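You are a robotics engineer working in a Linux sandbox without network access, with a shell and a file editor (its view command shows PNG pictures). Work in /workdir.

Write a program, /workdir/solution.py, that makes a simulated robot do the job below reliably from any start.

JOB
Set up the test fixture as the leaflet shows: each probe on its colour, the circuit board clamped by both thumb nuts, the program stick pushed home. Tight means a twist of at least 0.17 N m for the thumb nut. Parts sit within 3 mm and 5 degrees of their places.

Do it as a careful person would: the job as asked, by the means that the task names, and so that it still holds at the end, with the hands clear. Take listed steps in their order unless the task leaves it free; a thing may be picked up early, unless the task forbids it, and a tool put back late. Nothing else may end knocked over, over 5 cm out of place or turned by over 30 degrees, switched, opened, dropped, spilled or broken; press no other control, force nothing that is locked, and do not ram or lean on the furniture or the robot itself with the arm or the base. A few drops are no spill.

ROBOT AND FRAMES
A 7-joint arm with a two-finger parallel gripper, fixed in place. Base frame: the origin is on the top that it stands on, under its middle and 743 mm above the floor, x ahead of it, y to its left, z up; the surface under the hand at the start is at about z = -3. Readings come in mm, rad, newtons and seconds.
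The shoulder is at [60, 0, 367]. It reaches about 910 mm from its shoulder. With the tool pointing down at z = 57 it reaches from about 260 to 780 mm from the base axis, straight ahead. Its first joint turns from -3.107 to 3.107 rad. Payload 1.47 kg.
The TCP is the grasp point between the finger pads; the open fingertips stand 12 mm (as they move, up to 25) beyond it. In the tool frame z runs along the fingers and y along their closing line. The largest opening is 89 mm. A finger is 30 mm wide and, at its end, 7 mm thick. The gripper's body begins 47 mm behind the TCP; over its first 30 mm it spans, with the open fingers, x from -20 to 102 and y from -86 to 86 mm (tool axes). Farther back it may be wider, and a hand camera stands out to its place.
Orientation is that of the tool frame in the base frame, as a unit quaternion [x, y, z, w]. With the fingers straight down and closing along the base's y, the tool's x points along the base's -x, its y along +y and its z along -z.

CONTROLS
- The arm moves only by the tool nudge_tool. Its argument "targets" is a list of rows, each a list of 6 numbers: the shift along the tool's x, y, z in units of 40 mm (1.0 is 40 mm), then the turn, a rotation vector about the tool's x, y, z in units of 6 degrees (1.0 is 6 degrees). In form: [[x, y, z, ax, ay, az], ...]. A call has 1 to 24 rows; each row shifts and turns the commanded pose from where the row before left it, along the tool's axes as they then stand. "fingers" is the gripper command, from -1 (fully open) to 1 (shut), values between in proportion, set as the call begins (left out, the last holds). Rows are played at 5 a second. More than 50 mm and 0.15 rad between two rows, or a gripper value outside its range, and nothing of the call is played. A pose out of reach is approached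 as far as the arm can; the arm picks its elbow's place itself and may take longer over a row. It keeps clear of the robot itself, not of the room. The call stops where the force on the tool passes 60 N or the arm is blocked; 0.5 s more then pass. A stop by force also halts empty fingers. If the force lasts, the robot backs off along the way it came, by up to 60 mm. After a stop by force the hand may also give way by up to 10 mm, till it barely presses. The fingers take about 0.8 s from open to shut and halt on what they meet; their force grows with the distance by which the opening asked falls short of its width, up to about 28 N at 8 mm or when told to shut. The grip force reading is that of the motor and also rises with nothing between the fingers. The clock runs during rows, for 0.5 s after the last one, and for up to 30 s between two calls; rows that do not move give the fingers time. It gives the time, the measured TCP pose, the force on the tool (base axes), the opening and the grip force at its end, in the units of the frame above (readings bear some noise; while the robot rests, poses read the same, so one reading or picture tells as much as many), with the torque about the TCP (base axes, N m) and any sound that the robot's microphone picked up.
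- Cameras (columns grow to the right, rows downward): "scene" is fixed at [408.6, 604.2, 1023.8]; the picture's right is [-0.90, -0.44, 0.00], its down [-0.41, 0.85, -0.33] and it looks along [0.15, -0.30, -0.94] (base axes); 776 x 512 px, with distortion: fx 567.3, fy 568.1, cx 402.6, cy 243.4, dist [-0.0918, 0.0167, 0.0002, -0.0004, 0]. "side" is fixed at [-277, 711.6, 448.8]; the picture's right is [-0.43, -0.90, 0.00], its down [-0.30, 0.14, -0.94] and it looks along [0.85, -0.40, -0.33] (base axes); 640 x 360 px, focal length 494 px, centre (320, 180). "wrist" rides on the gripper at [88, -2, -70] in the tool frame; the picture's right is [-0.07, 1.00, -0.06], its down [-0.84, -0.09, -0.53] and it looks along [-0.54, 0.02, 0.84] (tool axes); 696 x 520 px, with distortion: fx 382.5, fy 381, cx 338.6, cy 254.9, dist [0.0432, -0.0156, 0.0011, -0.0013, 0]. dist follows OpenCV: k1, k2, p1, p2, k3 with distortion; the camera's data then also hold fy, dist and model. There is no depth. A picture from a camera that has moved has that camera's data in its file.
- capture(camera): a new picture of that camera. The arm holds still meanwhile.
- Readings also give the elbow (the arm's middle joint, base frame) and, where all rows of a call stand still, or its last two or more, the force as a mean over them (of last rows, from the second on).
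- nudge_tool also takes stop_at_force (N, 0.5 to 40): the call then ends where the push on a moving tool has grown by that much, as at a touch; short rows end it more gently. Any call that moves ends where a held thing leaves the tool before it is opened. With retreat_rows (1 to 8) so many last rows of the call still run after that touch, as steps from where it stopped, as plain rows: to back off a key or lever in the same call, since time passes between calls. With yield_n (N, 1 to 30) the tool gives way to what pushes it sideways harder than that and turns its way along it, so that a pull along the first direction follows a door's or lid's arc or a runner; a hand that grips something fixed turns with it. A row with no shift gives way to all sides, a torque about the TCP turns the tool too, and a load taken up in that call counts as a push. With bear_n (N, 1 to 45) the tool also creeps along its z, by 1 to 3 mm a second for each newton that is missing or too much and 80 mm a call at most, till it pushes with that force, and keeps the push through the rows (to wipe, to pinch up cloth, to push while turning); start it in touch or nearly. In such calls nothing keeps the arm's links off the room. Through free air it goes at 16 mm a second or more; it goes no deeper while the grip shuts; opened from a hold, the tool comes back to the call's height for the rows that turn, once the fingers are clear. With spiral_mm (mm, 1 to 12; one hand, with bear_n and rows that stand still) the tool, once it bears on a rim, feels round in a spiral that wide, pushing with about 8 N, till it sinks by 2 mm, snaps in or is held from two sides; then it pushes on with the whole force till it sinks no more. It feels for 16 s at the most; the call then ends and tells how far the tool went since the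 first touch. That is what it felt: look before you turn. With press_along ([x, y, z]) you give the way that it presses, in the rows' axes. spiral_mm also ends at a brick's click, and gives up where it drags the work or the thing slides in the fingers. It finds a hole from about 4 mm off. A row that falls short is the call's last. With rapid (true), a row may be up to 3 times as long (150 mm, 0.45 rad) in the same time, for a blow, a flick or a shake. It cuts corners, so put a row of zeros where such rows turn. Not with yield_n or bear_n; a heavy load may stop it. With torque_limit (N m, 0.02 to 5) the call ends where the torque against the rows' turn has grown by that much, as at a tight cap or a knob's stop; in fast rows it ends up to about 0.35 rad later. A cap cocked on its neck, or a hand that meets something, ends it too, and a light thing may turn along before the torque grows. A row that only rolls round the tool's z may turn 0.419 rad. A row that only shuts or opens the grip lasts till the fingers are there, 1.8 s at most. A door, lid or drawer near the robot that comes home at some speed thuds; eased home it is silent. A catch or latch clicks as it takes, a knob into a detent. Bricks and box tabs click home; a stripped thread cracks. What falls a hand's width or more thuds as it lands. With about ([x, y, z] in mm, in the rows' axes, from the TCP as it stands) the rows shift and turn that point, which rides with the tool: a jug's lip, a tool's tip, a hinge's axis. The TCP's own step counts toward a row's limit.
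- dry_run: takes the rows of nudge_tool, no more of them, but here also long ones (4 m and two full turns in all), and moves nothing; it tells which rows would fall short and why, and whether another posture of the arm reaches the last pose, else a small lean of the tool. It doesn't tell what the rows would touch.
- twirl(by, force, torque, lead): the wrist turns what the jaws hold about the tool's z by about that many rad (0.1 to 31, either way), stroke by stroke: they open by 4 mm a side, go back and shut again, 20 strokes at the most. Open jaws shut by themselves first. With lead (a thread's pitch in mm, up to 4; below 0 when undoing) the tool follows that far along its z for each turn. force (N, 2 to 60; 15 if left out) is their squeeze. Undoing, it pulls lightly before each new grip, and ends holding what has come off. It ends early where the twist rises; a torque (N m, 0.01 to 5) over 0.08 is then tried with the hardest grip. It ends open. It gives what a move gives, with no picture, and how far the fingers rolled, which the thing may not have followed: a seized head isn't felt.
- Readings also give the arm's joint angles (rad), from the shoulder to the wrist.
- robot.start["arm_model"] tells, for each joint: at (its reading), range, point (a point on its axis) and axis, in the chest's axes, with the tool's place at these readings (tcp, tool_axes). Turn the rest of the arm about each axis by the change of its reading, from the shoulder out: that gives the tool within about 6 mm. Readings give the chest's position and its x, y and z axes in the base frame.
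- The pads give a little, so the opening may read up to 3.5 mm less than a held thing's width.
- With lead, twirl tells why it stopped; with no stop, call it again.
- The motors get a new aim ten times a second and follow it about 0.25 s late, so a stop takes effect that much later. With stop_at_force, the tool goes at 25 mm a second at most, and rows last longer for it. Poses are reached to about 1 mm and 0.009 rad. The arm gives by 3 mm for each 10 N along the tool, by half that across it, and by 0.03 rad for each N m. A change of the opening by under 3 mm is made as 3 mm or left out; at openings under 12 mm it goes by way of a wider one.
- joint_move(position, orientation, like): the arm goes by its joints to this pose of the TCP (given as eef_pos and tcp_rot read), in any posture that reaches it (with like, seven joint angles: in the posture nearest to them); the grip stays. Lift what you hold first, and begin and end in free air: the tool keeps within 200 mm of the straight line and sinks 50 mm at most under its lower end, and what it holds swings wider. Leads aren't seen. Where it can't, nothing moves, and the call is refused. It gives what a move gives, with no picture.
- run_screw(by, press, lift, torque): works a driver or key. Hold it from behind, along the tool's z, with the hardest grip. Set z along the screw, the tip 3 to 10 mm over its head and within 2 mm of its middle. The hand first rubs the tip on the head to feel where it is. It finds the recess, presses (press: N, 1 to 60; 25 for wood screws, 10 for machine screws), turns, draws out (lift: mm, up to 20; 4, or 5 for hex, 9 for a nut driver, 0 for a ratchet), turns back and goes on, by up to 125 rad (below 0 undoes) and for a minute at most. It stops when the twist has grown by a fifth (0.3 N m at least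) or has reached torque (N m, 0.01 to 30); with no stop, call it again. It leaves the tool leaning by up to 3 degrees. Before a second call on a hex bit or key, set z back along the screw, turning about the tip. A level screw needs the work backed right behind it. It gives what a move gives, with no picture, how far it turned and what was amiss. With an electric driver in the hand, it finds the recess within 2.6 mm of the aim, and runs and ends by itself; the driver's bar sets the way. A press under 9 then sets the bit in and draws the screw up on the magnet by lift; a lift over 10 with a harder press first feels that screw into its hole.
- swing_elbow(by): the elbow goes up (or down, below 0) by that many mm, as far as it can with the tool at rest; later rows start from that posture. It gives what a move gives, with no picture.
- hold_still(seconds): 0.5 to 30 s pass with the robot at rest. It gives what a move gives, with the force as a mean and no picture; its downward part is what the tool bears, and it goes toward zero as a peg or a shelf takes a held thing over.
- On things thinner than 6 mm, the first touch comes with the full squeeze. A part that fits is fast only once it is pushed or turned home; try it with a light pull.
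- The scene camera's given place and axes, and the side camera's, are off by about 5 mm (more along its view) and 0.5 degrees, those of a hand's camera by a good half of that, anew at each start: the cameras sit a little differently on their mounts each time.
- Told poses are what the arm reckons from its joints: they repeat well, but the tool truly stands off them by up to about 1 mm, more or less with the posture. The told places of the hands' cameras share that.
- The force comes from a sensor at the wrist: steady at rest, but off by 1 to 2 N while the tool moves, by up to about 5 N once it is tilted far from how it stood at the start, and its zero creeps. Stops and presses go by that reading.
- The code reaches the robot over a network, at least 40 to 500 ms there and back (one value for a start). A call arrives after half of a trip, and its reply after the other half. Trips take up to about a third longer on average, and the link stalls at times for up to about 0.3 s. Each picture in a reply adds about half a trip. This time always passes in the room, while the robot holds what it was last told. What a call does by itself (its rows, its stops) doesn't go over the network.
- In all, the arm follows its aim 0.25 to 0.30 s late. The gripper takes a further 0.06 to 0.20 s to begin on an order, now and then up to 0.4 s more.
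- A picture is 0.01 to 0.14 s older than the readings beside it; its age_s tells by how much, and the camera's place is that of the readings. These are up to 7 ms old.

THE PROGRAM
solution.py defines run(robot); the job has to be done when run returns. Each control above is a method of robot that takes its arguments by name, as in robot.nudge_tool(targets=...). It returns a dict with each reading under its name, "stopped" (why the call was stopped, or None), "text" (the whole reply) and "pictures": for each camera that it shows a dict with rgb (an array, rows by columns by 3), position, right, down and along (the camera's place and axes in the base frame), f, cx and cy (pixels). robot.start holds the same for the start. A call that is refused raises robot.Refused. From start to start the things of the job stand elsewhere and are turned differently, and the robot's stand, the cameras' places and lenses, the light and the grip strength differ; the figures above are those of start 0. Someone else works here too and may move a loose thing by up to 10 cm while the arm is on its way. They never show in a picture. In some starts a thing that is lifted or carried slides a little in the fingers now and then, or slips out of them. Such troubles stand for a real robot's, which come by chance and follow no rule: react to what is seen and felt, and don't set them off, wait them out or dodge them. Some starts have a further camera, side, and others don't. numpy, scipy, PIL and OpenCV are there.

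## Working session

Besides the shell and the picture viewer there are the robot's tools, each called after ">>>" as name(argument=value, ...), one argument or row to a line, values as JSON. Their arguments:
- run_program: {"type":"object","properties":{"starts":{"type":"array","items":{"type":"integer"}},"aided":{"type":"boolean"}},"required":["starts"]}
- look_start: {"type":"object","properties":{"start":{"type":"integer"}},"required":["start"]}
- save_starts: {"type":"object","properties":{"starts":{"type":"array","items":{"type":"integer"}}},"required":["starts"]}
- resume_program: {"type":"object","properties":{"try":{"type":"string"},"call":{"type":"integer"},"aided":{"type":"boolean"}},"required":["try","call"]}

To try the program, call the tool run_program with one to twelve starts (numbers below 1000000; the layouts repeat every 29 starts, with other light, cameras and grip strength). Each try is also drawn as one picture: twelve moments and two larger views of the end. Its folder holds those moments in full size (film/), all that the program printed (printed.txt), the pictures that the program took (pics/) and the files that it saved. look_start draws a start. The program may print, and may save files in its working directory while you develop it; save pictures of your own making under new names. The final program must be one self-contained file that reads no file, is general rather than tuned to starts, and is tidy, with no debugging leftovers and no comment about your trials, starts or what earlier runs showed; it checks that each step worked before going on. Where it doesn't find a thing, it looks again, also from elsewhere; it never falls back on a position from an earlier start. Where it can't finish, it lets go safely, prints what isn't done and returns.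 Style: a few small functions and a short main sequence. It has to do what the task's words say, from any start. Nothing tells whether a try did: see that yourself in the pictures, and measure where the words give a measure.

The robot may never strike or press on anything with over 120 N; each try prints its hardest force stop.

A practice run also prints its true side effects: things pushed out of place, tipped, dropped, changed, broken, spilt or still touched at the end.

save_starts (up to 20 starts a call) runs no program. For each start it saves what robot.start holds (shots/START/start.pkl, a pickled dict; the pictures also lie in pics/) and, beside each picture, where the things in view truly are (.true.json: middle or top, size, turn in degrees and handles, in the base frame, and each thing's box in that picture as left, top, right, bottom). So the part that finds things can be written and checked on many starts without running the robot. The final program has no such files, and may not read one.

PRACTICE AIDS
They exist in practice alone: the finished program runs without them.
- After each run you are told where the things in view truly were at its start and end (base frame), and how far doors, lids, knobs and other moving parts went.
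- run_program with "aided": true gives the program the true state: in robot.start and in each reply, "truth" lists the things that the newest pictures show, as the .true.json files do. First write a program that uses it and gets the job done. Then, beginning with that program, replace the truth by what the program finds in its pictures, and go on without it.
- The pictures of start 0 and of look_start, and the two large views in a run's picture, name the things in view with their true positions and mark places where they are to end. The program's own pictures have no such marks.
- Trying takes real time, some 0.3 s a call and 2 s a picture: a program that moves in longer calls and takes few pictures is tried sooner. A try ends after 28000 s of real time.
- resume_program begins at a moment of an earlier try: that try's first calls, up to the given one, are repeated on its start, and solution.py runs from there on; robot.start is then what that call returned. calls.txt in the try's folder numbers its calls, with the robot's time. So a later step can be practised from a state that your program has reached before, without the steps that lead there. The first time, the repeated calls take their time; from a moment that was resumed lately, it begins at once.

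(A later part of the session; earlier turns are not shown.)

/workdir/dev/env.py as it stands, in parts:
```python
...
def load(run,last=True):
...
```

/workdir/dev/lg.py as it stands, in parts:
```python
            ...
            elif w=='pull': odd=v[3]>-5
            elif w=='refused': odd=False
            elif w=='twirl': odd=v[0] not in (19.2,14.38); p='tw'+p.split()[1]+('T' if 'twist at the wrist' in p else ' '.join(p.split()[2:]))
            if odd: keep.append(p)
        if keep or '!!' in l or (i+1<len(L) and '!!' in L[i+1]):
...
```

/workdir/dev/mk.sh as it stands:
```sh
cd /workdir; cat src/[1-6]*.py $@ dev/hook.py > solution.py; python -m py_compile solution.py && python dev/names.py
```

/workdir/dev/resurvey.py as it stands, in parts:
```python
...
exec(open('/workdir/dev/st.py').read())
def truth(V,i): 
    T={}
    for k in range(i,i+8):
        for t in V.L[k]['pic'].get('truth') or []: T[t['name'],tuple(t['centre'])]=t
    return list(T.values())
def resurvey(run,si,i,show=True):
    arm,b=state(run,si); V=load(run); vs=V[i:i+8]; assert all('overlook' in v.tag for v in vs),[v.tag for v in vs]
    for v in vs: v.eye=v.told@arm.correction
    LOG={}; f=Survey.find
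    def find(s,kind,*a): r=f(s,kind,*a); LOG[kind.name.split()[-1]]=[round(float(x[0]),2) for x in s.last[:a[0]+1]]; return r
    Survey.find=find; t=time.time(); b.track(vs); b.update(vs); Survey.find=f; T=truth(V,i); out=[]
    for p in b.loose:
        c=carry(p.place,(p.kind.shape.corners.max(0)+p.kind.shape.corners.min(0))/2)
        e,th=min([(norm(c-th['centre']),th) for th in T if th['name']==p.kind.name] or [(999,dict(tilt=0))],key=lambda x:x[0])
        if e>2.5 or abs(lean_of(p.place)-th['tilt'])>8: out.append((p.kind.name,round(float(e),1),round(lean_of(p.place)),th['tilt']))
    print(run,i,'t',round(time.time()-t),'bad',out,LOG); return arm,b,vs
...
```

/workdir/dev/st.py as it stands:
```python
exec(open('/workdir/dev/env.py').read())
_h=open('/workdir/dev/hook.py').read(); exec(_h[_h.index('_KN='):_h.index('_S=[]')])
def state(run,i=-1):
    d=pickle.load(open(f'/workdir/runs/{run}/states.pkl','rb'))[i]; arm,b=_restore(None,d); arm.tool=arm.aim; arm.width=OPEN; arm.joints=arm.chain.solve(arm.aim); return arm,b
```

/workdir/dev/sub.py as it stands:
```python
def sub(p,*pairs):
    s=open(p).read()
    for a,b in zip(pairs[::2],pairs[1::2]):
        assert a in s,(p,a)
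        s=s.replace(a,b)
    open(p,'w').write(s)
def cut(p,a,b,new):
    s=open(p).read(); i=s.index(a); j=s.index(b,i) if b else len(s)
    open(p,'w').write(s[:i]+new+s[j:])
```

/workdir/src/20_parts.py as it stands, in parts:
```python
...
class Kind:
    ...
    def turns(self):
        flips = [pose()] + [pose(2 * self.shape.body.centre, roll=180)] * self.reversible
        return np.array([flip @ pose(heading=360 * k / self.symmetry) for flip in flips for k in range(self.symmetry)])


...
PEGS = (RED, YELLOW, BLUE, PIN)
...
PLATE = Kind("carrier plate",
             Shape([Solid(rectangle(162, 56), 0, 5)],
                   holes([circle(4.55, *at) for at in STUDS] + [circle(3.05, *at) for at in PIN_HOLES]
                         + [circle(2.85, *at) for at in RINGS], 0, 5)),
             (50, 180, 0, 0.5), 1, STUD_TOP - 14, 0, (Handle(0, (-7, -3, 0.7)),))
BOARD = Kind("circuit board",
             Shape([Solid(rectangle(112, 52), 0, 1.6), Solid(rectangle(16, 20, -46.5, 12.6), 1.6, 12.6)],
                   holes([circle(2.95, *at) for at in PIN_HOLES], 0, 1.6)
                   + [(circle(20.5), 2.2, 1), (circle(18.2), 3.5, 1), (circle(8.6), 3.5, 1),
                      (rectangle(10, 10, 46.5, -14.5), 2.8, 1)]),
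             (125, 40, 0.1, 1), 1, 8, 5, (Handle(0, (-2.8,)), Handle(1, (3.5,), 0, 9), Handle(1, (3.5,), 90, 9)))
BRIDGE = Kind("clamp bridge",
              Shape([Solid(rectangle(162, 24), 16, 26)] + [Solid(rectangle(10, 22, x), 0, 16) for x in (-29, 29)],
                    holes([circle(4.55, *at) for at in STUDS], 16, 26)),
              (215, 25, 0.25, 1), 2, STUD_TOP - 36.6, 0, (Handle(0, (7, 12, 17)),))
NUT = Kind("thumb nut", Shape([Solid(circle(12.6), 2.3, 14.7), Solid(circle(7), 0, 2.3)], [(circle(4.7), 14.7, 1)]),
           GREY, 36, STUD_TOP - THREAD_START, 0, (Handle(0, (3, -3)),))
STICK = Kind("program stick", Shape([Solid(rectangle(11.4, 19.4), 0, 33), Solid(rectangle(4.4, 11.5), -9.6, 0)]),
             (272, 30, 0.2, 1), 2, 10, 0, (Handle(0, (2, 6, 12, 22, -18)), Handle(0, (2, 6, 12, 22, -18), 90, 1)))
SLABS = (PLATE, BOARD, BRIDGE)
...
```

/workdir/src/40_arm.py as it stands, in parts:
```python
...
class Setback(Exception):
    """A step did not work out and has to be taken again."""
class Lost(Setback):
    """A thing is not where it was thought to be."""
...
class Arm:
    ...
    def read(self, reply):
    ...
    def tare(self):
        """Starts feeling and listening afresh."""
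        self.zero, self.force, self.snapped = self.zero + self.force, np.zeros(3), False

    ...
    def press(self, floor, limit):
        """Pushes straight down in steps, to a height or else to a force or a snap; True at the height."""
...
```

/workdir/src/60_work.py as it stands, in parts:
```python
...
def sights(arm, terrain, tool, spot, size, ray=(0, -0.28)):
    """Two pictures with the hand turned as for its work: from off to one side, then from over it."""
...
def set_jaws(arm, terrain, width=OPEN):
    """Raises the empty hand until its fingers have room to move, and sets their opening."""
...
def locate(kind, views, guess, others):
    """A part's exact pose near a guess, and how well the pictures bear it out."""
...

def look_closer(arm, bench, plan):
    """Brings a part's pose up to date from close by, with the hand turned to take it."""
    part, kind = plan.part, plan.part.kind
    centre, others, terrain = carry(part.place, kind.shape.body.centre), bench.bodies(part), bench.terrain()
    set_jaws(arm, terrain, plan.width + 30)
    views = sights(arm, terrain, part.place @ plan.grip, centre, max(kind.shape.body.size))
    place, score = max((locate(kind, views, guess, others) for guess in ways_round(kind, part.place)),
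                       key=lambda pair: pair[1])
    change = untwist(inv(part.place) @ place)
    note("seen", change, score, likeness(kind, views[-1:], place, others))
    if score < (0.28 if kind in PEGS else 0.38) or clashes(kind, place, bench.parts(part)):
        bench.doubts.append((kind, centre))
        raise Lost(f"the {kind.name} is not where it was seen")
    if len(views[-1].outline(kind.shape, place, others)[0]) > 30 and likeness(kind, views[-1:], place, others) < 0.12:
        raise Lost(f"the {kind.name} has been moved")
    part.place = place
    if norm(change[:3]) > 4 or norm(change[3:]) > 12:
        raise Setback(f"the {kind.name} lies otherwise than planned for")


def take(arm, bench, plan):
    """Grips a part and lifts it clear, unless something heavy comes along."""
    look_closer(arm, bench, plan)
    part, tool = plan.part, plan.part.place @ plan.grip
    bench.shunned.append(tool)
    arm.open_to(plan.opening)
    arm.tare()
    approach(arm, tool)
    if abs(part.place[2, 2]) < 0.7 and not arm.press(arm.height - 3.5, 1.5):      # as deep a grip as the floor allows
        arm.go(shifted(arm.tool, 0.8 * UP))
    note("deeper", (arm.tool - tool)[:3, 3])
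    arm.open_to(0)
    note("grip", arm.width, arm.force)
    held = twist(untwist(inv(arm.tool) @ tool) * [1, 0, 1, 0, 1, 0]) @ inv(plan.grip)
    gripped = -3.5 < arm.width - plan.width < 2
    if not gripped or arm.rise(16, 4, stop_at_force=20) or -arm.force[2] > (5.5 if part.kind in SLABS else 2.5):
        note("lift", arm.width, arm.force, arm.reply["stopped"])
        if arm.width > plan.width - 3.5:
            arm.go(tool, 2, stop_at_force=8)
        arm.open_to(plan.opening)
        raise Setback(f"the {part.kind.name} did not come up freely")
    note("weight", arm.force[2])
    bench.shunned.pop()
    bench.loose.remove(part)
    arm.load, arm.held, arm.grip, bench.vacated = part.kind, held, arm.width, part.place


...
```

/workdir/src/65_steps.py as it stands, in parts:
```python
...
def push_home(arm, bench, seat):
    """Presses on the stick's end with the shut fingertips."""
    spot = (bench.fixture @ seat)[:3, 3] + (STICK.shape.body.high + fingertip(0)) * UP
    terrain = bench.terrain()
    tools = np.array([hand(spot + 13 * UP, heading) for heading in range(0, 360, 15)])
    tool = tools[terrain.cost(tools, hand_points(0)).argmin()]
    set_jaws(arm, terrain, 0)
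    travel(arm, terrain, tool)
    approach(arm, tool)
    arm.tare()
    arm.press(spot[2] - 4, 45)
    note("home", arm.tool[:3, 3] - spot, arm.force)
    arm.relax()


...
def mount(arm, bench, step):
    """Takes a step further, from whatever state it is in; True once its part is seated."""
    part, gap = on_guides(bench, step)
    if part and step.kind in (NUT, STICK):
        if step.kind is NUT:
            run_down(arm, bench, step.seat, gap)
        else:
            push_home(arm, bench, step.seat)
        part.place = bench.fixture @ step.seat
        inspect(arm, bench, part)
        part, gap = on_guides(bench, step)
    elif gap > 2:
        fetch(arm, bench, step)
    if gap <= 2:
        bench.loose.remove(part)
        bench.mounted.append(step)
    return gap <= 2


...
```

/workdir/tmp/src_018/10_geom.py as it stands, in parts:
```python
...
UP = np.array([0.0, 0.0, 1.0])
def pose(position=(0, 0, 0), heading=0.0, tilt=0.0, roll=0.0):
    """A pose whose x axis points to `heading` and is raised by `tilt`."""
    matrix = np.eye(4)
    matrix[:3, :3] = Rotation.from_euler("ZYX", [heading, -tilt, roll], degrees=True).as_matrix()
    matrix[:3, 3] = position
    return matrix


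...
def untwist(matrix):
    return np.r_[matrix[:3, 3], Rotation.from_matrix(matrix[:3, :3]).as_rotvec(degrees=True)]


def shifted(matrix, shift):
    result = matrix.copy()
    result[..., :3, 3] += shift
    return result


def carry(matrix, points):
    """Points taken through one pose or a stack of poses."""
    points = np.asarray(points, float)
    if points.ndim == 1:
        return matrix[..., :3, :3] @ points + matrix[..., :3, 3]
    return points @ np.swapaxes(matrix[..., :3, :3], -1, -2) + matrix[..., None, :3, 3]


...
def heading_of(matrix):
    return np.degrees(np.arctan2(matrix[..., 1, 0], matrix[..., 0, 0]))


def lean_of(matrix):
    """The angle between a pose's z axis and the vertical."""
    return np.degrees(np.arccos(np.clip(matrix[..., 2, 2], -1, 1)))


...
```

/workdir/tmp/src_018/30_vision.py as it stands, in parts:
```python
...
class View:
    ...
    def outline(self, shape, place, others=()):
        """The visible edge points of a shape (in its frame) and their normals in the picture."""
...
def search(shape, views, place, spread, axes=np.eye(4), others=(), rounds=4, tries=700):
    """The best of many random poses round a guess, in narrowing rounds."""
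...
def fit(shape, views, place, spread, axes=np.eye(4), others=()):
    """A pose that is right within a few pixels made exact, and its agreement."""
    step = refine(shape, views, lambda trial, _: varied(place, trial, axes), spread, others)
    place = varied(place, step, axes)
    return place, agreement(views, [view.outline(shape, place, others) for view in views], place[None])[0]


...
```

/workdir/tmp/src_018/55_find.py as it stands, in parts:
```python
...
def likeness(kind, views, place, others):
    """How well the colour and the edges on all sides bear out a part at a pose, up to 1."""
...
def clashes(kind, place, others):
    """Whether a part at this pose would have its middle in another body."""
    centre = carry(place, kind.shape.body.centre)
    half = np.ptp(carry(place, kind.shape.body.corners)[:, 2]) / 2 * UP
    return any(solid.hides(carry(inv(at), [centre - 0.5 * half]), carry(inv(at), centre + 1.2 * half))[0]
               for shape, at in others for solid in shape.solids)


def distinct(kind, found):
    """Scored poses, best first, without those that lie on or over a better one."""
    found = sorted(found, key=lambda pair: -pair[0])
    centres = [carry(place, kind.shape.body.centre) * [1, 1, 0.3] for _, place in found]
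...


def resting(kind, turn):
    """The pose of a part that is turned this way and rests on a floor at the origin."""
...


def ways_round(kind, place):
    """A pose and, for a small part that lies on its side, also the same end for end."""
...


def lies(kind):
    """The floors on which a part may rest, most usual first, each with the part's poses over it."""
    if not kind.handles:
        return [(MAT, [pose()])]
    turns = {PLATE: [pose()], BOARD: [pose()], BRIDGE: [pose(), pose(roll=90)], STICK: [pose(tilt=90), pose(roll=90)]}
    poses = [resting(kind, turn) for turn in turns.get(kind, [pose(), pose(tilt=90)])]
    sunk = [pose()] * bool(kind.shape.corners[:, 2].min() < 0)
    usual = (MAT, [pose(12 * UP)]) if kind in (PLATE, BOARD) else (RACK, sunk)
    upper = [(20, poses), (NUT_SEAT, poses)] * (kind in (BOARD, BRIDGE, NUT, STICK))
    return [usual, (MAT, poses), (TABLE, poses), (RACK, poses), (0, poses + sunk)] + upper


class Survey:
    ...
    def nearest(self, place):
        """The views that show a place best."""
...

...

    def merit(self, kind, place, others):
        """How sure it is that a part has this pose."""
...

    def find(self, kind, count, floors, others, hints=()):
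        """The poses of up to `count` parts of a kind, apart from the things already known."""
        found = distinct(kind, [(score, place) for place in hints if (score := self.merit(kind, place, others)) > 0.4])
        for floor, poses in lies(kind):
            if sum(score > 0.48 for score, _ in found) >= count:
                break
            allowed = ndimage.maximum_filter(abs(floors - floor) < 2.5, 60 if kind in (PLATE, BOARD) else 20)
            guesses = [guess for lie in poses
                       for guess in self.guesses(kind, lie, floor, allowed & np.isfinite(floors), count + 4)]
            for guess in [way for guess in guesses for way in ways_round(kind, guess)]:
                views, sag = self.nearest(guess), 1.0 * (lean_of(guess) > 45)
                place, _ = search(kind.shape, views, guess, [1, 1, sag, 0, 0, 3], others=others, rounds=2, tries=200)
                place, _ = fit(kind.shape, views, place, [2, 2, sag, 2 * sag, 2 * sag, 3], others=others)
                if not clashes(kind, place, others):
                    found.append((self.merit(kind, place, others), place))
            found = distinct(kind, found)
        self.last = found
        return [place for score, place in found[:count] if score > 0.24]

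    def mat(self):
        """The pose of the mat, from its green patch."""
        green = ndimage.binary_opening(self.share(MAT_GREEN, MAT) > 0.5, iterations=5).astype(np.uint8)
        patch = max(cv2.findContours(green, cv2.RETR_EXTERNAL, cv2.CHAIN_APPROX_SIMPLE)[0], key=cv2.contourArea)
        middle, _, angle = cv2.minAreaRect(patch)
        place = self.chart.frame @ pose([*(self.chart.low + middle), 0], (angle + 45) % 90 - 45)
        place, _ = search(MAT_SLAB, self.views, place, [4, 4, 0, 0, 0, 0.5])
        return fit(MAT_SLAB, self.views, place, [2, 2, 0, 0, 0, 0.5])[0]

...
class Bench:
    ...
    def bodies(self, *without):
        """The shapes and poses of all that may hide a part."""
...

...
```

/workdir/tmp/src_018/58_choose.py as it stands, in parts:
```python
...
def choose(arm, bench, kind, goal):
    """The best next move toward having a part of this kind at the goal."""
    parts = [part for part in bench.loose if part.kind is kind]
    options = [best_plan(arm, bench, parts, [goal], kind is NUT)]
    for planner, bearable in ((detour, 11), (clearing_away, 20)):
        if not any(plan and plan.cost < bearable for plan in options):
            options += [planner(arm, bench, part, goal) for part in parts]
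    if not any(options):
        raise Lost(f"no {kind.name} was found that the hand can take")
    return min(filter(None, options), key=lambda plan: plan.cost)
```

```bash
cd /workdir && python - <<'E'
exec(open('dev/sub.py').read())
sub('src/55_find.py',
'''    turns = {PLATE: [pose()], BOARD: [pose()], BRIDGE: [pose(), pose(roll=90)], STICK: [pose(tilt=90), pose(roll=90)]}
    poses = [resting(kind, turn) for turn in turns.get(kind, [pose(), pose(tilt=90)])]
''','''    turns = {PLATE: [pose()], BOARD: [pose()], BRIDGE: [pose(), pose(roll=90)],
             STICK: [pose(tilt=90), pose(roll=90), pose(), pose(roll=180)]}
    poses = [resting(kind, turn) for turn in turns.get(kind, [pose(), pose(tilt=90)])]
''',
'''def lies(kind):''','''def leanings(kind, place):
    """Poses like one that lies flat, but propped up by something on any side."""
    middle = pose(carry(place, kind.shape.body.centre), heading_of(place @ pose(heading=90 * (abs(place[2, 0]) > 0.7))))
    steps = np.array([-2, -1, 0, 1, 2]) * (8 if kind in SLABS else 18)
    places = [middle @ pose(tilt=tilt, roll=roll) @ inv(middle) @ place for tilt in steps for roll in steps]
    bottoms = [carry(at, kind.shape.corners)[:, 2].min() for at in [place] + places]
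    return [shifted(at, 0.5 * (bottoms[0] - bottom) * UP) for at, bottom in zip(places, bottoms[1:])]


def lies(kind):''')
cut('src/55_find.py','    def find(self, kind','    def mat(self)','''    def scored(self, kind, guesses, others, play=1):
        """The best pose near each guess with its merit, unless something else is there."""
        for guess in [way for guess in guesses for way in ways_round(kind, guess)]:
            views, sag = self.nearest(guess), 1.0 * (lean_of(guess) > 45 or play > 1)
            spread = np.array([play, play, sag * play, 2 * play - 2, 2 * play - 2, 2 * play + 1])
            place, _ = search(kind.shape, views, guess, spread, others=others, rounds=1 + play, tries=200)
            place, _ = fit(kind.shape, views, place, [2, 2, sag, 2 * sag, 2 * sag, 3], others=others)
            if not clashes(kind, place, others):
                yield self.merit(kind, place, others) - 0.04 * (play - 1), place

    def find(self, kind, count, floors, others, hints=()):
        """The poses of up to `count` parts of a kind, apart from the things already known."""
        found = distinct(kind, [(score, place) for place in hints if (score := self.merit(kind, place, others)) > 0.4])
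        for floor, poses in lies(kind):
            if sum(score > 0.48 for score, _ in found) >= count:
                break
            allowed = ndimage.maximum_filter(abs(floors - floor) < 2.5, 60 if kind in (PLATE, BOARD) else 20)
            guesses = [guess for lie in poses
                       for guess in self.guesses(kind, lie, floor, allowed & np.isfinite(floors), count + 4)]
            found = distinct(kind, [*found, *self.scored(kind, guesses, others)])
        guesses = [guess for score, place in found[:count] if score < 0.48 and kind.handles
                   for guess in leanings(kind, place)]
        found = distinct(kind, [*found, *self.scored(kind, guesses, others, play=3)])
        self.last = found
        return [place for score, place in found[:count] if score > 0.24]

''')
sub('dev/resurvey.py','range(i,i+8)','range(i,i+N)','V[i:i+8]','V[i:i+N]','def truth(V,i)','N=int(sys.argv[4]) if len(sys.argv)>4 else 16\ndef truth(V,i)')
E
grep -a "stick" runs/018_start26/log.txt | cut -c1-330; (python dev/resurvey.py 018_start1 17 119 & python dev/resurvey.py 018_start26 17 187; wait)
```

```text
[126] == program stick 9.47 True 1363.80 | seen (0.1 0.3 -0.7 0.9 0 0) 0.53 0.54 | grip 20.00 (0.1 -0.1 0.2) | weight -0.17 | SLIP None (325.3 306.1 68.2)
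[128] !! the program stick slipped out of the fingers | refused joint_move it found no way there; nothing moved (402.9 47 191.1 -2.3 30.1 0.1) | swung refused: it found no way there; nothing moved (0.7 -0.1 0.2 2.9 0.3 -0.2 -0.1) (1 -0.5 0.5 3.1 0.8 0.1 -0.4) | fixture (-0.1 -0.4 0.1 0.1) 0.64
[144] == program stick 11.61 True 1437.20 | seen (3.6 1 3.8 -1.4 0.1 0.1) 0.28 0.27
[146] !! the program stick is not where it was seen | fixture (-0.1 0.1 -0.1 0) 0.63
[162] == program stick 10.69 True 1534.50 | seen (2.5 0.4 1.9 1 -1 4.1) 0.26 0.27
[164] !! the program stick is not where it was seen | fixture (0.1 -0.1 0 0) 0.64
[180] == program stick 11.23 True 1631.20 | seen (-2.4 -1.1 23.8 -171 2.7 20) 0.40 0.60
[182] !! the program stick lies otherwise than planned for
[182] == program stick 12.55 True 1669.10 | seen (3.7 -0.1 -4.3 -1.8 -6.7 -11.5) 0.44 0.46
[184] !! the program stick lies otherwise than planned for
[184] == program stick 14.14 True 1698.50 | seen (1.2 0.5 1.1 -0.1 2.3 -3.1) 0.54 0.55 | grip 20.00 (0 0 0) | weight -0.36 | SLIP the held thing left the tool; the commanded pose is now the measured one (459.1 182.3 76.2)
[187] !! the program stick slipped out of the fingers | fixture (0 0.1 0.1 0) 0.63
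[203] == program stick 18.57 False 1800.00 | seen (1.3 0.3 -1 -0.2 8.5 -1.9) 0.52 0.53 | grip 20.30 (0.2 -0.1 0) | weight -0.24 | hold (0.2 -0.1 0.2) (0.1 0.3 0) 0.44 (0.1 -0.1 1) (0.4 1.4 -0.3) 0.47
[206] == program stick 8.32 True 1851.00 | seen (0 0.3 1.4 0.8 0 0) 0.62 0.70 | grip 20.00 (-0.2 0 0.4) | weight -0.07 | hold (0.1 -0.1 -0.1) (0.1 -0.1 0) 0.49 (-0.1 -0.3 -0.1) (0.1 4.1 -0.2) 0.54 | fixture (0.3 -0.2 -0.2 -0.1) 0.52 | place 0.78 0.00 | press (0 -0.4 5.2) (-1 -1.9 5.1) | down (0.1 -0.4 0.2) (-1.9 -2.7 8.7) | insp
018_start26 187 t 16 bad [('program stick', 2.5, 82, 70)] {'rack': [0.78], 'holder': [0.59], 'stick': [0.7]}
018_start1 119 t 16 bad [] {'rack': [0.75], 'holder': [0.63], 'stick': [0.68]}
```

```bash
cd /workdir && (python dev/resurvey.py 018_start26 17 128 & python dev/resurvey.py 018_start26 17 146; wait)
```

```text
018_start26 146 t 26 bad [('program stick', 5.9, 93, 109)] {'rack': [0.77], 'holder': [0.59], 'stick': [0.57, 0.02]}
018_start26 128 t 66 bad [] {'rack': [0.78], 'holder': [0.59], 'stick': [0.54, 0.03]}
```

```bash
cd /workdir && python - <<'E'
exec(open('dev/sub.py').read())
sub('src/55_find.py','np.array([-2, -1, 0, 1, 2]) * (8 if kind in SLABS else 18)','np.array([-1, 0, 1]) * (10 if kind in SLABS else 22)',
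'''def lies(kind):''','''def settled(kind, views, guess, others, play=1):
    """The pose near a guess that fits the pictures best; with more play it may also tip."""
    sag = 1.0 * (lean_of(guess) > 45 or play > 1)
    spread = [play, play, sag * play, 2 * play - 2, 2 * play - 2, 2 * play + 1]
    place, _ = search(kind.shape, views, guess, spread, others=others, rounds=1 + play, tries=200)
    return fit(kind.shape, views, place, [2, 2, sag, 2 * sag, 2 * sag, 3], others=others)[0]


def lies(kind):''')
cut('src/55_find.py','            views, sag = self.nearest(guess)','            if not clashes(kind, place, others):\n                yield','''            place = settled(kind, self.nearest(guess), guess, others, play)
''')
cut('src/60_work.py','def look_closer','def take(','''def recognise(kind, views, guess, others):
    """The pose of a loose part near a guess, even if it lies end for end or propped up, or None."""
    guesses = ways_round(kind, guess)
    for _ in range(2):
        place, score = max((locate(kind, views, guess, others) for guess in guesses), key=lambda pair: pair[1])
        note("seen", untwist(inv(guess) @ place), score, likeness(kind, views[-1:], place, others))
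        if score > (0.28 if kind in PEGS else 0.38) and not clashes(kind, place, others):
            return place
        propped = [settled(kind, views, at, others, 3) for way in guesses for at in leanings(kind, way)]
        guesses = [max(propped, key=lambda at: likeness(kind, views, at, others))]
    return None


def look_closer(arm, bench, plan):
    """Brings a part's pose up to date from close by, with the hand turned to take it."""
    part, kind = plan.part, plan.part.kind
    centre, others, terrain = carry(part.place, kind.shape.body.centre), bench.bodies(part), bench.terrain()
    set_jaws(arm, terrain, plan.width + 30)
    views = sights(arm, terrain, part.place @ plan.grip, centre, max(kind.shape.body.size))
    place = recognise(kind, views, part.place, others)
    if place is None:
        bench.doubts.append((kind, centre))
        raise Lost(f"the {kind.name} is not where it was seen")
    if len(views[-1].outline(kind.shape, place, others)[0]) > 30 and likeness(kind, views[-1:], place, others) < 0.12:
        raise Lost(f"the {kind.name} has been moved")
    change, part.place = untwist(inv(part.place) @ place), place
    if norm(change[:3]) > 4 or norm(change[3:]) > 12:
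        raise Setback(f"the {kind.name} lies otherwise than planned for")


''')
E
cat > tmp/t1.py <<'E'
import sys; sys.argv=sys.argv[:1]
__name__='x'
exec(open('/workdir/dev/resurvey.py').read())
def note(*a): print(*a)
for i,j in((128,144),(146,162),(164,180)):
    arm,b,vs=resurvey('018_start26',17,i); V=load('018_start26'); views=V[j:j+2]
    p=b.loose[0]; t=time.time(); pl=recognise(STICK,views,p.place,b.bodies(p))
    print(i,time.time()-t,None if pl is None else (lean_of(pl),carry(pl,[0,0,11.7])))
E
python tmp/t1.py
```

```text
fixture [-0.14 -0.42  0.06  0.06] 0.643930466005041
018_start26 128 t 62 bad [] {'rack': [0.78], 'holder': [0.59], 'stick': [0.55, 0.03]}
seen [ 0.12  0.79 -1.33 -0.8  -2.82 -6.38] 0.4503241186151494 0.46408730174698964
128 0.3988220691680908 (np.float64(110.90980837823277), array([310.65, 312.45,   8.29]))
fixture [-0.22 -0.36 -0.08  0.03] 0.6326881726560233
018_start26 146 t 25 bad [('program stick', 5.9, 93, 109)] {'rack': [0.77], 'holder': [0.59], 'stick': [0.57, 0.02]}
seen [ 2.47  0.39  1.87  1.04 -0.98  4.08] 0.25902556274369637 0.2685965929283073
seen [  8.84   0.91  -1.21   1.48 -17.74  -7.22] 0.4984229015192496 0.5137400476364333
146 1.207686185836792 (np.float64(110.38224171103812), array([310.64, 313.03,   8.54]))
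fixture [-0.13 -0.52 -0.1   0.01] 0.6354027124490471
018_start26 164 t 25 bad [('program stick', 5.7, 92, 109)] {'rack': [0.75], 'holder': [0.67], 'stick': [0.51]}
seen [  4.67   2.34  -0.03   3.69 -11.03 -10.45] 0.4735656417065011 0.41097603224163
164 0.3654477596282959 (np.float64(103.66028988867173), array([312.65, 313.52,   5.8 ]))
```

```bash
cd /workdir && python - <<'E'
exec(open('dev/sub.py').read())
sub('src/65_steps.py','''    if part and step.kind in (NUT, STICK):
''','''    if part and (step.kind is NUT or step.kind is STICK and (gap > 2 or not arm.snapped)):
''')
sub('src/65_steps.py','''    arm.tare()
    arm.press(spot[2] - 4, 45)
''','''    arm.tare()
    arm.press(spot[2] - 4, 30)
''')
sub('src/58_choose.py','(detour, 11)','(detour, 11 + 4 * (kind is STICK))')
sub('dev/lg.py',"elif w=='refused': odd=False","elif w=='refused': odd=False\n            elif w=='swung': odd='refused' not in p\n            elif w=='deeper': odd=v[2]>0")
E
grep -n "push_home" src/*.py; sh dev/mk.sh
```

```text
src/65_steps.py:62:def push_home(arm, bench, seat):
src/65_steps.py:114:            push_home(arm, bench, step.seat)
unused []
unused methods []
```

```bash
cd /workdir && python - <<'E'
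exec(open('dev/sub.py').read())
sub('src/65_steps.py','''    arm.tare()
    arm.press(spot[2] - 4, 30)
''','''    force = 15 if arm.snapped else 45
    arm.tare()
    arm.press(spot[2] - 4, force)
''','"""Presses on the stick\'s end with the shut fingertips."""','"""Presses on the stick\'s end with the shut fingertips, until it snaps in."""')
E
sh dev/mk.sh; rm -rf tmp/src_019; cp -r src tmp/src_019
```

```text
unused []
unused methods []
```

>>> run_program(
  starts=[1,2,6,10],
  aided=true,
)

```text
start 1: the program ran to its end; ended at 1547 s after 956 calls; force stops 0; side effects: none; picture: runs/019_start1/film.png
truly, at the start (base frame, mm): red probe middle [655.0, 255.0, 19.0], turned -27.0 degrees; yellow probe middle [697.0, 177.0, 21.0], turned -87.0 degrees; blue probe middle [651.0, 180.0, 21.0], turned 70.0 degrees; blue probe middle [793.0, 219.0, 21.0], turned -18.0 degrees; red probe middle [701.0, 226.0, 21.0], turned -140.0 degrees; yellow probe middle [743.0, 173.0, 21.0], turned -36.0 degrees; locating pin middle [747.0, 223.0, 25.0], turned 74.0 degrees; locating pin middle [789.0, 169.0, 25.0], turned 26.0 degrees; spacer sleeve middle [472.0, -4.0, 10.0], turned -160.0 degrees; spacer sleeve middle [346.0, 27.0, 10.0], turned -81.0 degrees; carrier plate middle [712.0, 38.0, 18.0], turned 152.0 degrees; circuit board middle [249.0, 70.0, 22.0], turned 38.0 degrees; clamp bridge middle [285.0, 169.0, 16.0], turned -10.0 degrees; thumb nut middle [471.0, 225.0, 11.0], turned -48.0 degrees; thumb nut middle [375.0, 285.0, 11.0], turned -94.0 degrees; program stick middle [290.0, 300.0, 9.0], turned 22.0 degrees
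truly, at the end (base frame, mm): red probe middle [500.0, 54.0, 31.0], turned -44.0 degrees; yellow probe middle [472.0, 55.0, 31.0], turned -96.0 degrees; blue probe middle [445.0, 59.0, 31.0], turned 61.0 degrees; blue probe middle [503.0, 83.0, 31.0], turned 169.0 degrees; red probe middle [475.0, 86.0, 31.0], turned -149.0 degrees; yellow probe middle [447.0, 88.0, 31.0], turned -29.0 degrees; locating pin middle [523.0, 85.0, 35.0], turned -106.0 degrees; locating pin middle [427.0, 66.0, 35.0], turned 171.0 degrees; spacer sleeve middle [542.0, 65.0, 34.0], turned 99.0 degrees; spacer sleeve middle [406.0, 77.0, 34.0], turned -153.0 degrees; carrier plate middle [474.0, 71.0, 44.0], turned 175.0 degrees; circuit board middle [474.0, 71.0, 52.0], turned 175.0 degrees; clamp bridge middle [474.0, 70.0, 61.0], turned -5.0 degrees; thumb nut middle [541.0, 65.0, 81.0], turned 19.0 degrees; thumb nut middle [406.0, 77.0, 81.0], turned -104.0 degrees; program stick middle [417.0, 129.0, 40.0], turned -6.0 degrees
Setback: the blue probe did not come up freely
Setback: the blue probe slipped out of the fingers
The fixture is set up.
real 3702 cpu 167

start 2: the program ran to its end; ended at 1543 s after 1015 calls; force stops 0; side effects: none; picture: runs/019_start2/film.png
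truly, at the start (base frame, mm): red probe middle [660.0, 175.0, 23.0], turned 51.0 degrees; yellow probe middle [664.0, 225.0, 23.0], turned -97.0 degrees; blue probe middle [792.0, 139.0, 21.0], turned -6.0 degrees; blue probe middle [756.0, 219.0, 23.0], turned 105.0 degrees; red probe middle [706.0, 172.0, 23.0], turned -10.0 degrees; yellow probe middle [752.0, 169.0, 23.0], turned -179.0 degrees; locating pin middle [710.0, 222.0, 27.0], turned 123.0 degrees; locating pin middle [802.0, 216.0, 27.0], turned -43.0 degrees; spacer sleeve middle [558.0, 206.0, 13.0], turned 80.0 degrees; spacer sleeve middle [414.0, 262.0, 13.0], turned -2.0 degrees; carrier plate middle [719.0, 41.0, 20.0], turned -17.0 degrees; circuit board middle [249.0, 38.0, 24.0], turned -62.0 degrees; clamp bridge middle [264.0, 152.0, 19.0], turned -7.0 degrees; thumb nut middle [387.0, 283.0, 13.0], turned 18.0 degrees; thumb nut middle [367.0, 217.0, 13.0], turned 22.0 degrees; program stick middle [299.0, 106.0, 12.0], turned 172.0 degrees
truly, at the end (base frame, mm): red probe middle [512.0, 45.0, 33.0], turned 41.0 degrees; yellow probe middle [484.0, 47.0, 33.0], turned -107.0 degrees; blue probe middle [514.0, 75.0, 33.0], turned -12.0 degrees; blue probe middle [456.0, 48.0, 33.0], turned 95.0 degrees; red probe middle [486.0, 77.0, 33.0], turned -19.0 degrees; yellow probe middle [458.0, 78.0, 33.0], turned 161.0 degrees; locating pin middle [534.0, 78.0, 37.0], turned -106.0 degrees; locating pin middle [439.0, 55.0, 37.0], turned 66.0 degrees; spacer sleeve middle [553.0, 58.0, 36.0], turned 33.0 degrees; spacer sleeve middle [417.0, 65.0, 36.0], turned 0.0 degrees; carrier plate middle [485.0, 61.0, 46.0], turned 177.0 degrees; circuit board middle [485.0, 61.0, 55.0],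 turned 177.0 degrees; clamp bridge middle [486.0, 61.0, 63.0], turned -3.0 degrees; thumb nut middle [417.0, 65.0, 83.0], turned 19.0 degrees; thumb nut middle [553.0, 58.0, 83.0], turned 75.0 degrees; program stick middle [426.0, 118.0, 42.0], turned -3.0 degrees
Setback: there is no clear way for the arm
Setback: there is no clear way for the arm
Setback: there is no clear way for the arm
Setback: the program stick lies otherwise than planned for
The fixture is set up.
real 2272 cpu 149

start 6: the program ran to its end; ended at 1530 s after 874 calls; force stops 1, the hardest at 67 N; side effects: none; picture: runs/019_start6/film.png
truly, at the start (base frame, mm): red probe middle [790.0, 239.0, 26.0], turned 57.0 degrees; yellow probe middle [744.0, 245.0, 26.0], turned 28.0 degrees; blue probe middle [784.0, 190.0, 26.0], turned 105.0 degrees; blue probe middle [693.0, 200.0, 26.0], turned 173.0 degrees; red probe middle [706.0, 275.0, 24.0], turned 102.0 degrees; yellow probe middle [739.0, 195.0, 26.0], turned 109.0 degrees; locating pin middle [653.0, 255.0, 30.0], turned -91.0 degrees; locating pin middle [647.0, 205.0, 30.0], turned 119.0 degrees; spacer sleeve middle [597.0, 257.0, 15.0], turned 143.0 degrees; spacer sleeve middle [443.0, 253.0, 15.0], turned 30.0 degrees; carrier plate middle [704.0, 66.0, 23.0], turned -33.0 degrees; circuit board middle [225.0, 94.0, 27.0], turned -177.0 degrees; clamp bridge middle [253.0, 203.0, 21.0], turned -1.0 degrees; thumb nut middle [403.0, 296.0, 16.0], turned 158.0 degrees; thumb nut middle [353.0, 238.0, 16.0], turned -167.0 degrees; program stick middle [311.0, 151.0, 14.0], turned -175.0 degrees
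truly, at the end (base frame, mm): red probe middle [469.0, 117.0, 36.0], turned 58.0 degrees; yellow probe middle [442.0, 119.0, 36.0], turned -56.0 degrees; blue probe middle [497.0, 114.0, 36.0], turned 105.0 degrees; blue probe middle [438.0, 89.0, 36.0], turned 165.0 degrees; red probe middle [493.0, 84.0, 36.0], turned 92.0 degrees; yellow probe middle [466.0, 87.0, 36.0], turned 129.0 degrees; locating pin middle [517.0, 115.0, 40.0], turned -41.0 degrees; locating pin middle [421.0, 97.0, 40.0], turned -103.0 degrees; spacer sleeve middle [535.0, 94.0, 39.0], turned 88.0 degrees; spacer sleeve middle [400.0, 109.0, 39.0], turned -21.0 degrees; carrier plate middle [467.0, 101.0, 49.0], turned 174.0 degrees; circuit board middle [468.0, 101.0, 57.0], turned 174.0 degrees; clamp bridge middle [468.0, 101.0, 66.0], turned -6.0 degrees; thumb nut middle [535.0, 94.0, 86.0], turned -143.0 degrees; thumb nut middle [400.0, 109.0, 86.0], turned -156.0 degrees; program stick middle [412.0, 161.0, 45.0], turned -6.0 degrees
Setback: the yellow probe slipped out of the fingers
The fixture is set up.
real 2173 cpu 109

start 10: the program ran to its end; ended at 1731 s after 1137 calls; force stops 0; side effects: none; picture: runs/019_start10/film.png
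truly, at the start (base frame, mm): red probe middle [662.0, 191.0, 24.0], turned -113.0 degrees; yellow probe middle [708.0, 189.0, 24.0], turned -144.0 degrees; blue probe middle [797.0, 133.0, 24.0], turned 45.0 degrees; blue probe middle [754.0, 186.0, 24.0], turned -101.0 degrees; red probe middle [705.0, 139.0, 24.0], turned 175.0 degrees; yellow probe middle [751.0, 136.0, 24.0], turned -156.0 degrees; locating pin middle [800.0, 183.0, 28.0], turned -158.0 degrees; locating pin middle [659.0, 141.0, 28.0], turned 177.0 degrees; spacer sleeve middle [518.0, -101.0, 2.0], turned 66.0 degrees; spacer sleeve middle [468.0, 224.0, 14.0], turned -140.0 degrees; carrier plate middle [721.0, 0.0, 21.0], turned 178.0 degrees; circuit board middle [250.0, 20.0, 25.0], turned 177.0 degrees; clamp bridge middle [299.0, 119.0, 20.0], turned -165.0 degrees; thumb nut middle [465.0, 186.0, 14.0], turned 152.0 degrees; thumb nut middle [371.0, 226.0, 14.0], turned -166.0 degrees; program stick middle [298.0, 184.0, 13.0], turned 133.0 degrees
truly, at the end (base frame, mm): red probe middle [513.0, 10.0, 34.0], turned -132.0 degrees; yellow probe middle [485.0, 12.0, 34.0], turned -153.0 degrees; blue probe middle [457.0, 13.0, 34.0], turned 41.0 degrees; blue probe middle [514.0, 41.0, 34.0], turned -37.0 degrees; red probe middle [486.0, 42.0, 34.0], turned 167.0 degrees; yellow probe middle [459.0, 43.0, 34.0], turned -163.0 degrees; locating pin middle [439.0, 20.0, 38.0], turned -45.0 degrees; locating pin middle [535.0, 44.0, 38.0], turned -132.0 degrees; spacer sleeve middle [418.0, 29.0, 38.0], turned -23.0 degrees; spacer sleeve middle [553.0, 23.0, 38.0], turned 159.0 degrees; carrier plate middle [485.0, 26.0, 47.0], turned 177.0 degrees; circuit board middle [486.0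, 26.0, 56.0], turned 177.0 degrees; clamp bridge middle [486.0, 26.0, 64.0], turned 177.0 degrees; thumb nut middle [418.0, 30.0, 85.0], turned 161.0 degrees; thumb nut middle [554.0, 24.0, 85.0], turned -100.0 degrees; program stick middle [426.0, 82.0, 44.0], turned 177.0 degrees
Setback: the blue probe slipped out of the fingers
Setback: there is no clear way for the arm
Setback: there is no clear way for the arm
Setback: the program stick is not in its place
Setback: the program stick slipped out of the fingers
The fixture is set up.
real 2729 cpu 223
```

```bash
cd /workdir; python dev/lg.py '019*'
```

```text
## 019_start1
[18] == red probe 0.51 True 65.50 | deeper (0 0.5 0.1)
[30] == yellow probe 1.21 True 189.20 | deeper (-0.4 -0.7 0.1) | hold 0.26>0.27[0.0 -0.1 0.1 0.5 -1.4 0.3]
[36] == yellow probe 1.23 True 238.20 | deeper (0.4 0.1 0.3) | press (0.6 0 9.7) (-4 -0.9 10.1) | spiral (0.4 -0.6 -1.1)
[42] == blue probe 1.22 True 303.60 | deeper (0.3 0.1 0.2)
[48] == blue probe 3.06 True 345.10 | deeper (0.3 0.8 0.5) | lift 2.70 (-0.1 -0.3 0.1) stopped in row 4: the held thing left the tool; the commanded pose is now the measured one
[50] !! the blue probe did not come up freely
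[50] == blue probe 3.36 True 370.00 | deeper (-0.7 0.3 0.4) | SLIP the held thing left the tool; the commanded pose is now the measured one (651.9 103 122.2)
[52] !! the blue probe slipped out of the fingers
[89] == spacer sleeve 1.39 True 718.50 | spiral (-2.2 0.8 -2)
[95] == spacer sleeve 1.42 True 791.90 | hold 0.38>0.45[0.1 0.0 1.4 -6.3 2.6 0.1] | spiral (-1.3 0.1 -1.2)
[101] == carrier plate 0.83 True 848.20 | hold 0.17>0.73[-0.5 0.0 5.0 0.3 -0.4 -0.1]
[107] == circuit board 8.32 True 890.60 | deeper (0.3 0.1 0.5)
[119] == thumb nut 0.20 True 977.50 | deeper (0 -0.2 0.2)
[127] == thumb nut 0.22 True 1182.50 | deeper (0 -0.4 0.3) | tw2.27T | tw1.47T | tw0.17T
[138] == program stick 16.32 True 1471.00 | hold 0.42>0.53[-0.5 -0.2 0.2 0.4 2.1 0.0] | heard snap
## 019_start10
[18] == red probe 0.52 True 65.90 | deeper (0.1 0.1 0.2)
[36] == yellow probe 1.21 True 213.50 | deeper (0 0 0.1)
[42] == blue probe 2.26 True 253.30 | deeper (0.2 0.1 0.1) | SLIP the held thing left the tool; the commanded pose is now the measured one (522.7 74.2 127.3)
[44] !! the blue probe slipped out of the fingers
[60] == blue probe 3.16 True 343.00 | deeper (0.2 -0.1 0.1)
[66] == blue probe 23.21 False 418.80 | hold 0.43>0.53[0.1 0.3 -0.7 -0.1 -3.6 0.0]
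[81] == locating pin 6.31 True 564.30 | seen (-0.2 -0.3 0.6 -3 3.9 0) 0.35 0.34 | inspect (-0.9 0.2 0.1 0 0 0) 0.36
[93] == spacer sleeve 1.90 True 660.60 | deeper (0.1 0 0.2) | press (0.6 0.3 46) (-2.4 0.3 10.8) | spiral (-0.8 -0.9 -0.8)
[105] == circuit board 3.49 True 781.40
[107] !! there is no clear way for the arm
[114] == clamp bridge 0.65 True 845.80
[115] !! there is no clear way for the arm
[115] == clamp bridge 1.46 True 853.10 | deeper (-0.3 -0.2 0.1)
[121] == thumb nut 0.20 True 893.90 | deeper (0.3 0.4 0.9)
[129] == thumb nut 0.23 True 1090.00 | deeper (-0.1 -0.3 0.1) | inspect (0.2 2.8 -0.1 0 0 0) 0.55 | tw1.87T | tw0.82T | tw0.02T
[140] == program stick 17.71 True 1356.00 | hold 0.60>0.69[-14.7 0.0 10.2 -0.1 -6.9 0.0] | inspect (3.6 1.7 -3.3 0 0 0.5) 0.00
[146] !! the program stick is not in its place
[162] == program stick 14.16 True 1498.70 | heard thud | SLIP stopped in row 5: the held thing left the tool; the commanded pose is now the measured one (471.7 180.8 172.6)
[164] !! the program stick slipped out of the fingers
[180] == program stick 12.97 True 1613.20 | heard snap | down (-0.4 0.1 -0.1) (-2 0 10.1)
## 019_start2
[18] == red probe 0.51 True 71.90 | deeper (0.3 0.2 0.2)
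[48] == blue probe 2.70 True 310.50 | seen (0.1 -0.6 -2.7 0 0 0) 0.61 0.51 | deeper (0 -0.5 0.1) | press (0 0.1 9.7) (-3.6 -1.4 10.7) | spiral (-1 -0.3 -0.8)
[54] == locating pin 4.26 True 377.50 | deeper (0.1 -0.1 0.2)
[60] == locating pin 6.68 True 427.20 | deeper (0.3 0.2 0.5) | press (-0.4 0.3 10.7) (-3.4 -0.2 9.1) | spiral (-0.5 0 1.1)
[72] == spacer sleeve 1.45 True 523.10 | deeper (0 -0.7 0.3)
[84] == circuit board 6.62 True 625.80 | deeper (0.6 0.1 0.2)
[86] !! there is no clear way for the arm
[87] == circuit board 9.96 True 656.80
[88] !! there is no clear way for the arm
[94] == clamp bridge 0.14 True 719.90 | deeper (-0.3 0.1 0.2)
[100] == thumb nut 0.22 True 766.80 | tw19.02 | tw14.56
[108] == thumb nut 0.21 True 968.10 | inspect (0.4 2.5 -0.4 0 0 0) 0.57 | tw1.89T | tw1.08T | tw0.02T
[119] == program stick 13.82 True 1240.10
[137] == program stick 12.92 True 1381.50 | seen (-3.3 0.4 32.7 171.6 3.1 32.6) 0.59 0.64
[139] !! the program stick lies otherwise than planned for
[139] == program stick 13.08 False 1403.60 | hold 0.39>0.49[-5.0 0.1 1.3 0.4 -5.5 0.0]
[142] == program stick 0.33 True 1461.10 | press (0.2 -0.6 5.1) (-3.5 -1.8 10.5) | heard snap
## 019_start6
[24] == red probe 2.68 True 161.20 | deeper (-0.3 0.6 0.2)
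[30] == yellow probe 1.34 True 217.00 | deeper (-0.1 -0.2 0.1)
[36] == yellow probe 2.09 True 269.70 | deeper (0.2 0.3 0.4) | SLIP the held thing left the tool; the commanded pose is now the measured one (554.5 131.6 131.1)
[38] !! the yellow probe slipped out of the fingers
[72] == locating pin 4.03 True 535.90 | deeper (-0.1 0 0.8) | press (0 -0.3 8.8) (-2.6 -2.5 9.7) | spiral (-0.2 0.6 0)
[114] == thumb nut 0.21 True 939.10 | deeper (0 0 0.8) | hold 0.46>0.65[-0.1 0.1 -0.9 -0.8 1.0 0.3]
[122] == thumb nut 0.21 True 1148.90 | tw1.87T | tw1.08T | tw0.02T
[133] == program stick 12.17 True 1445.00 | hold 0.40>0.60[-0.1 0.4 -0.1 0.0 3.0 -0.4] | press (-0.3 0 5.4) (-1.9 -0.3 9.6) | heard snap | down (-0.4 0.1 0.5) (-2.5 -0.9 15.9)
```

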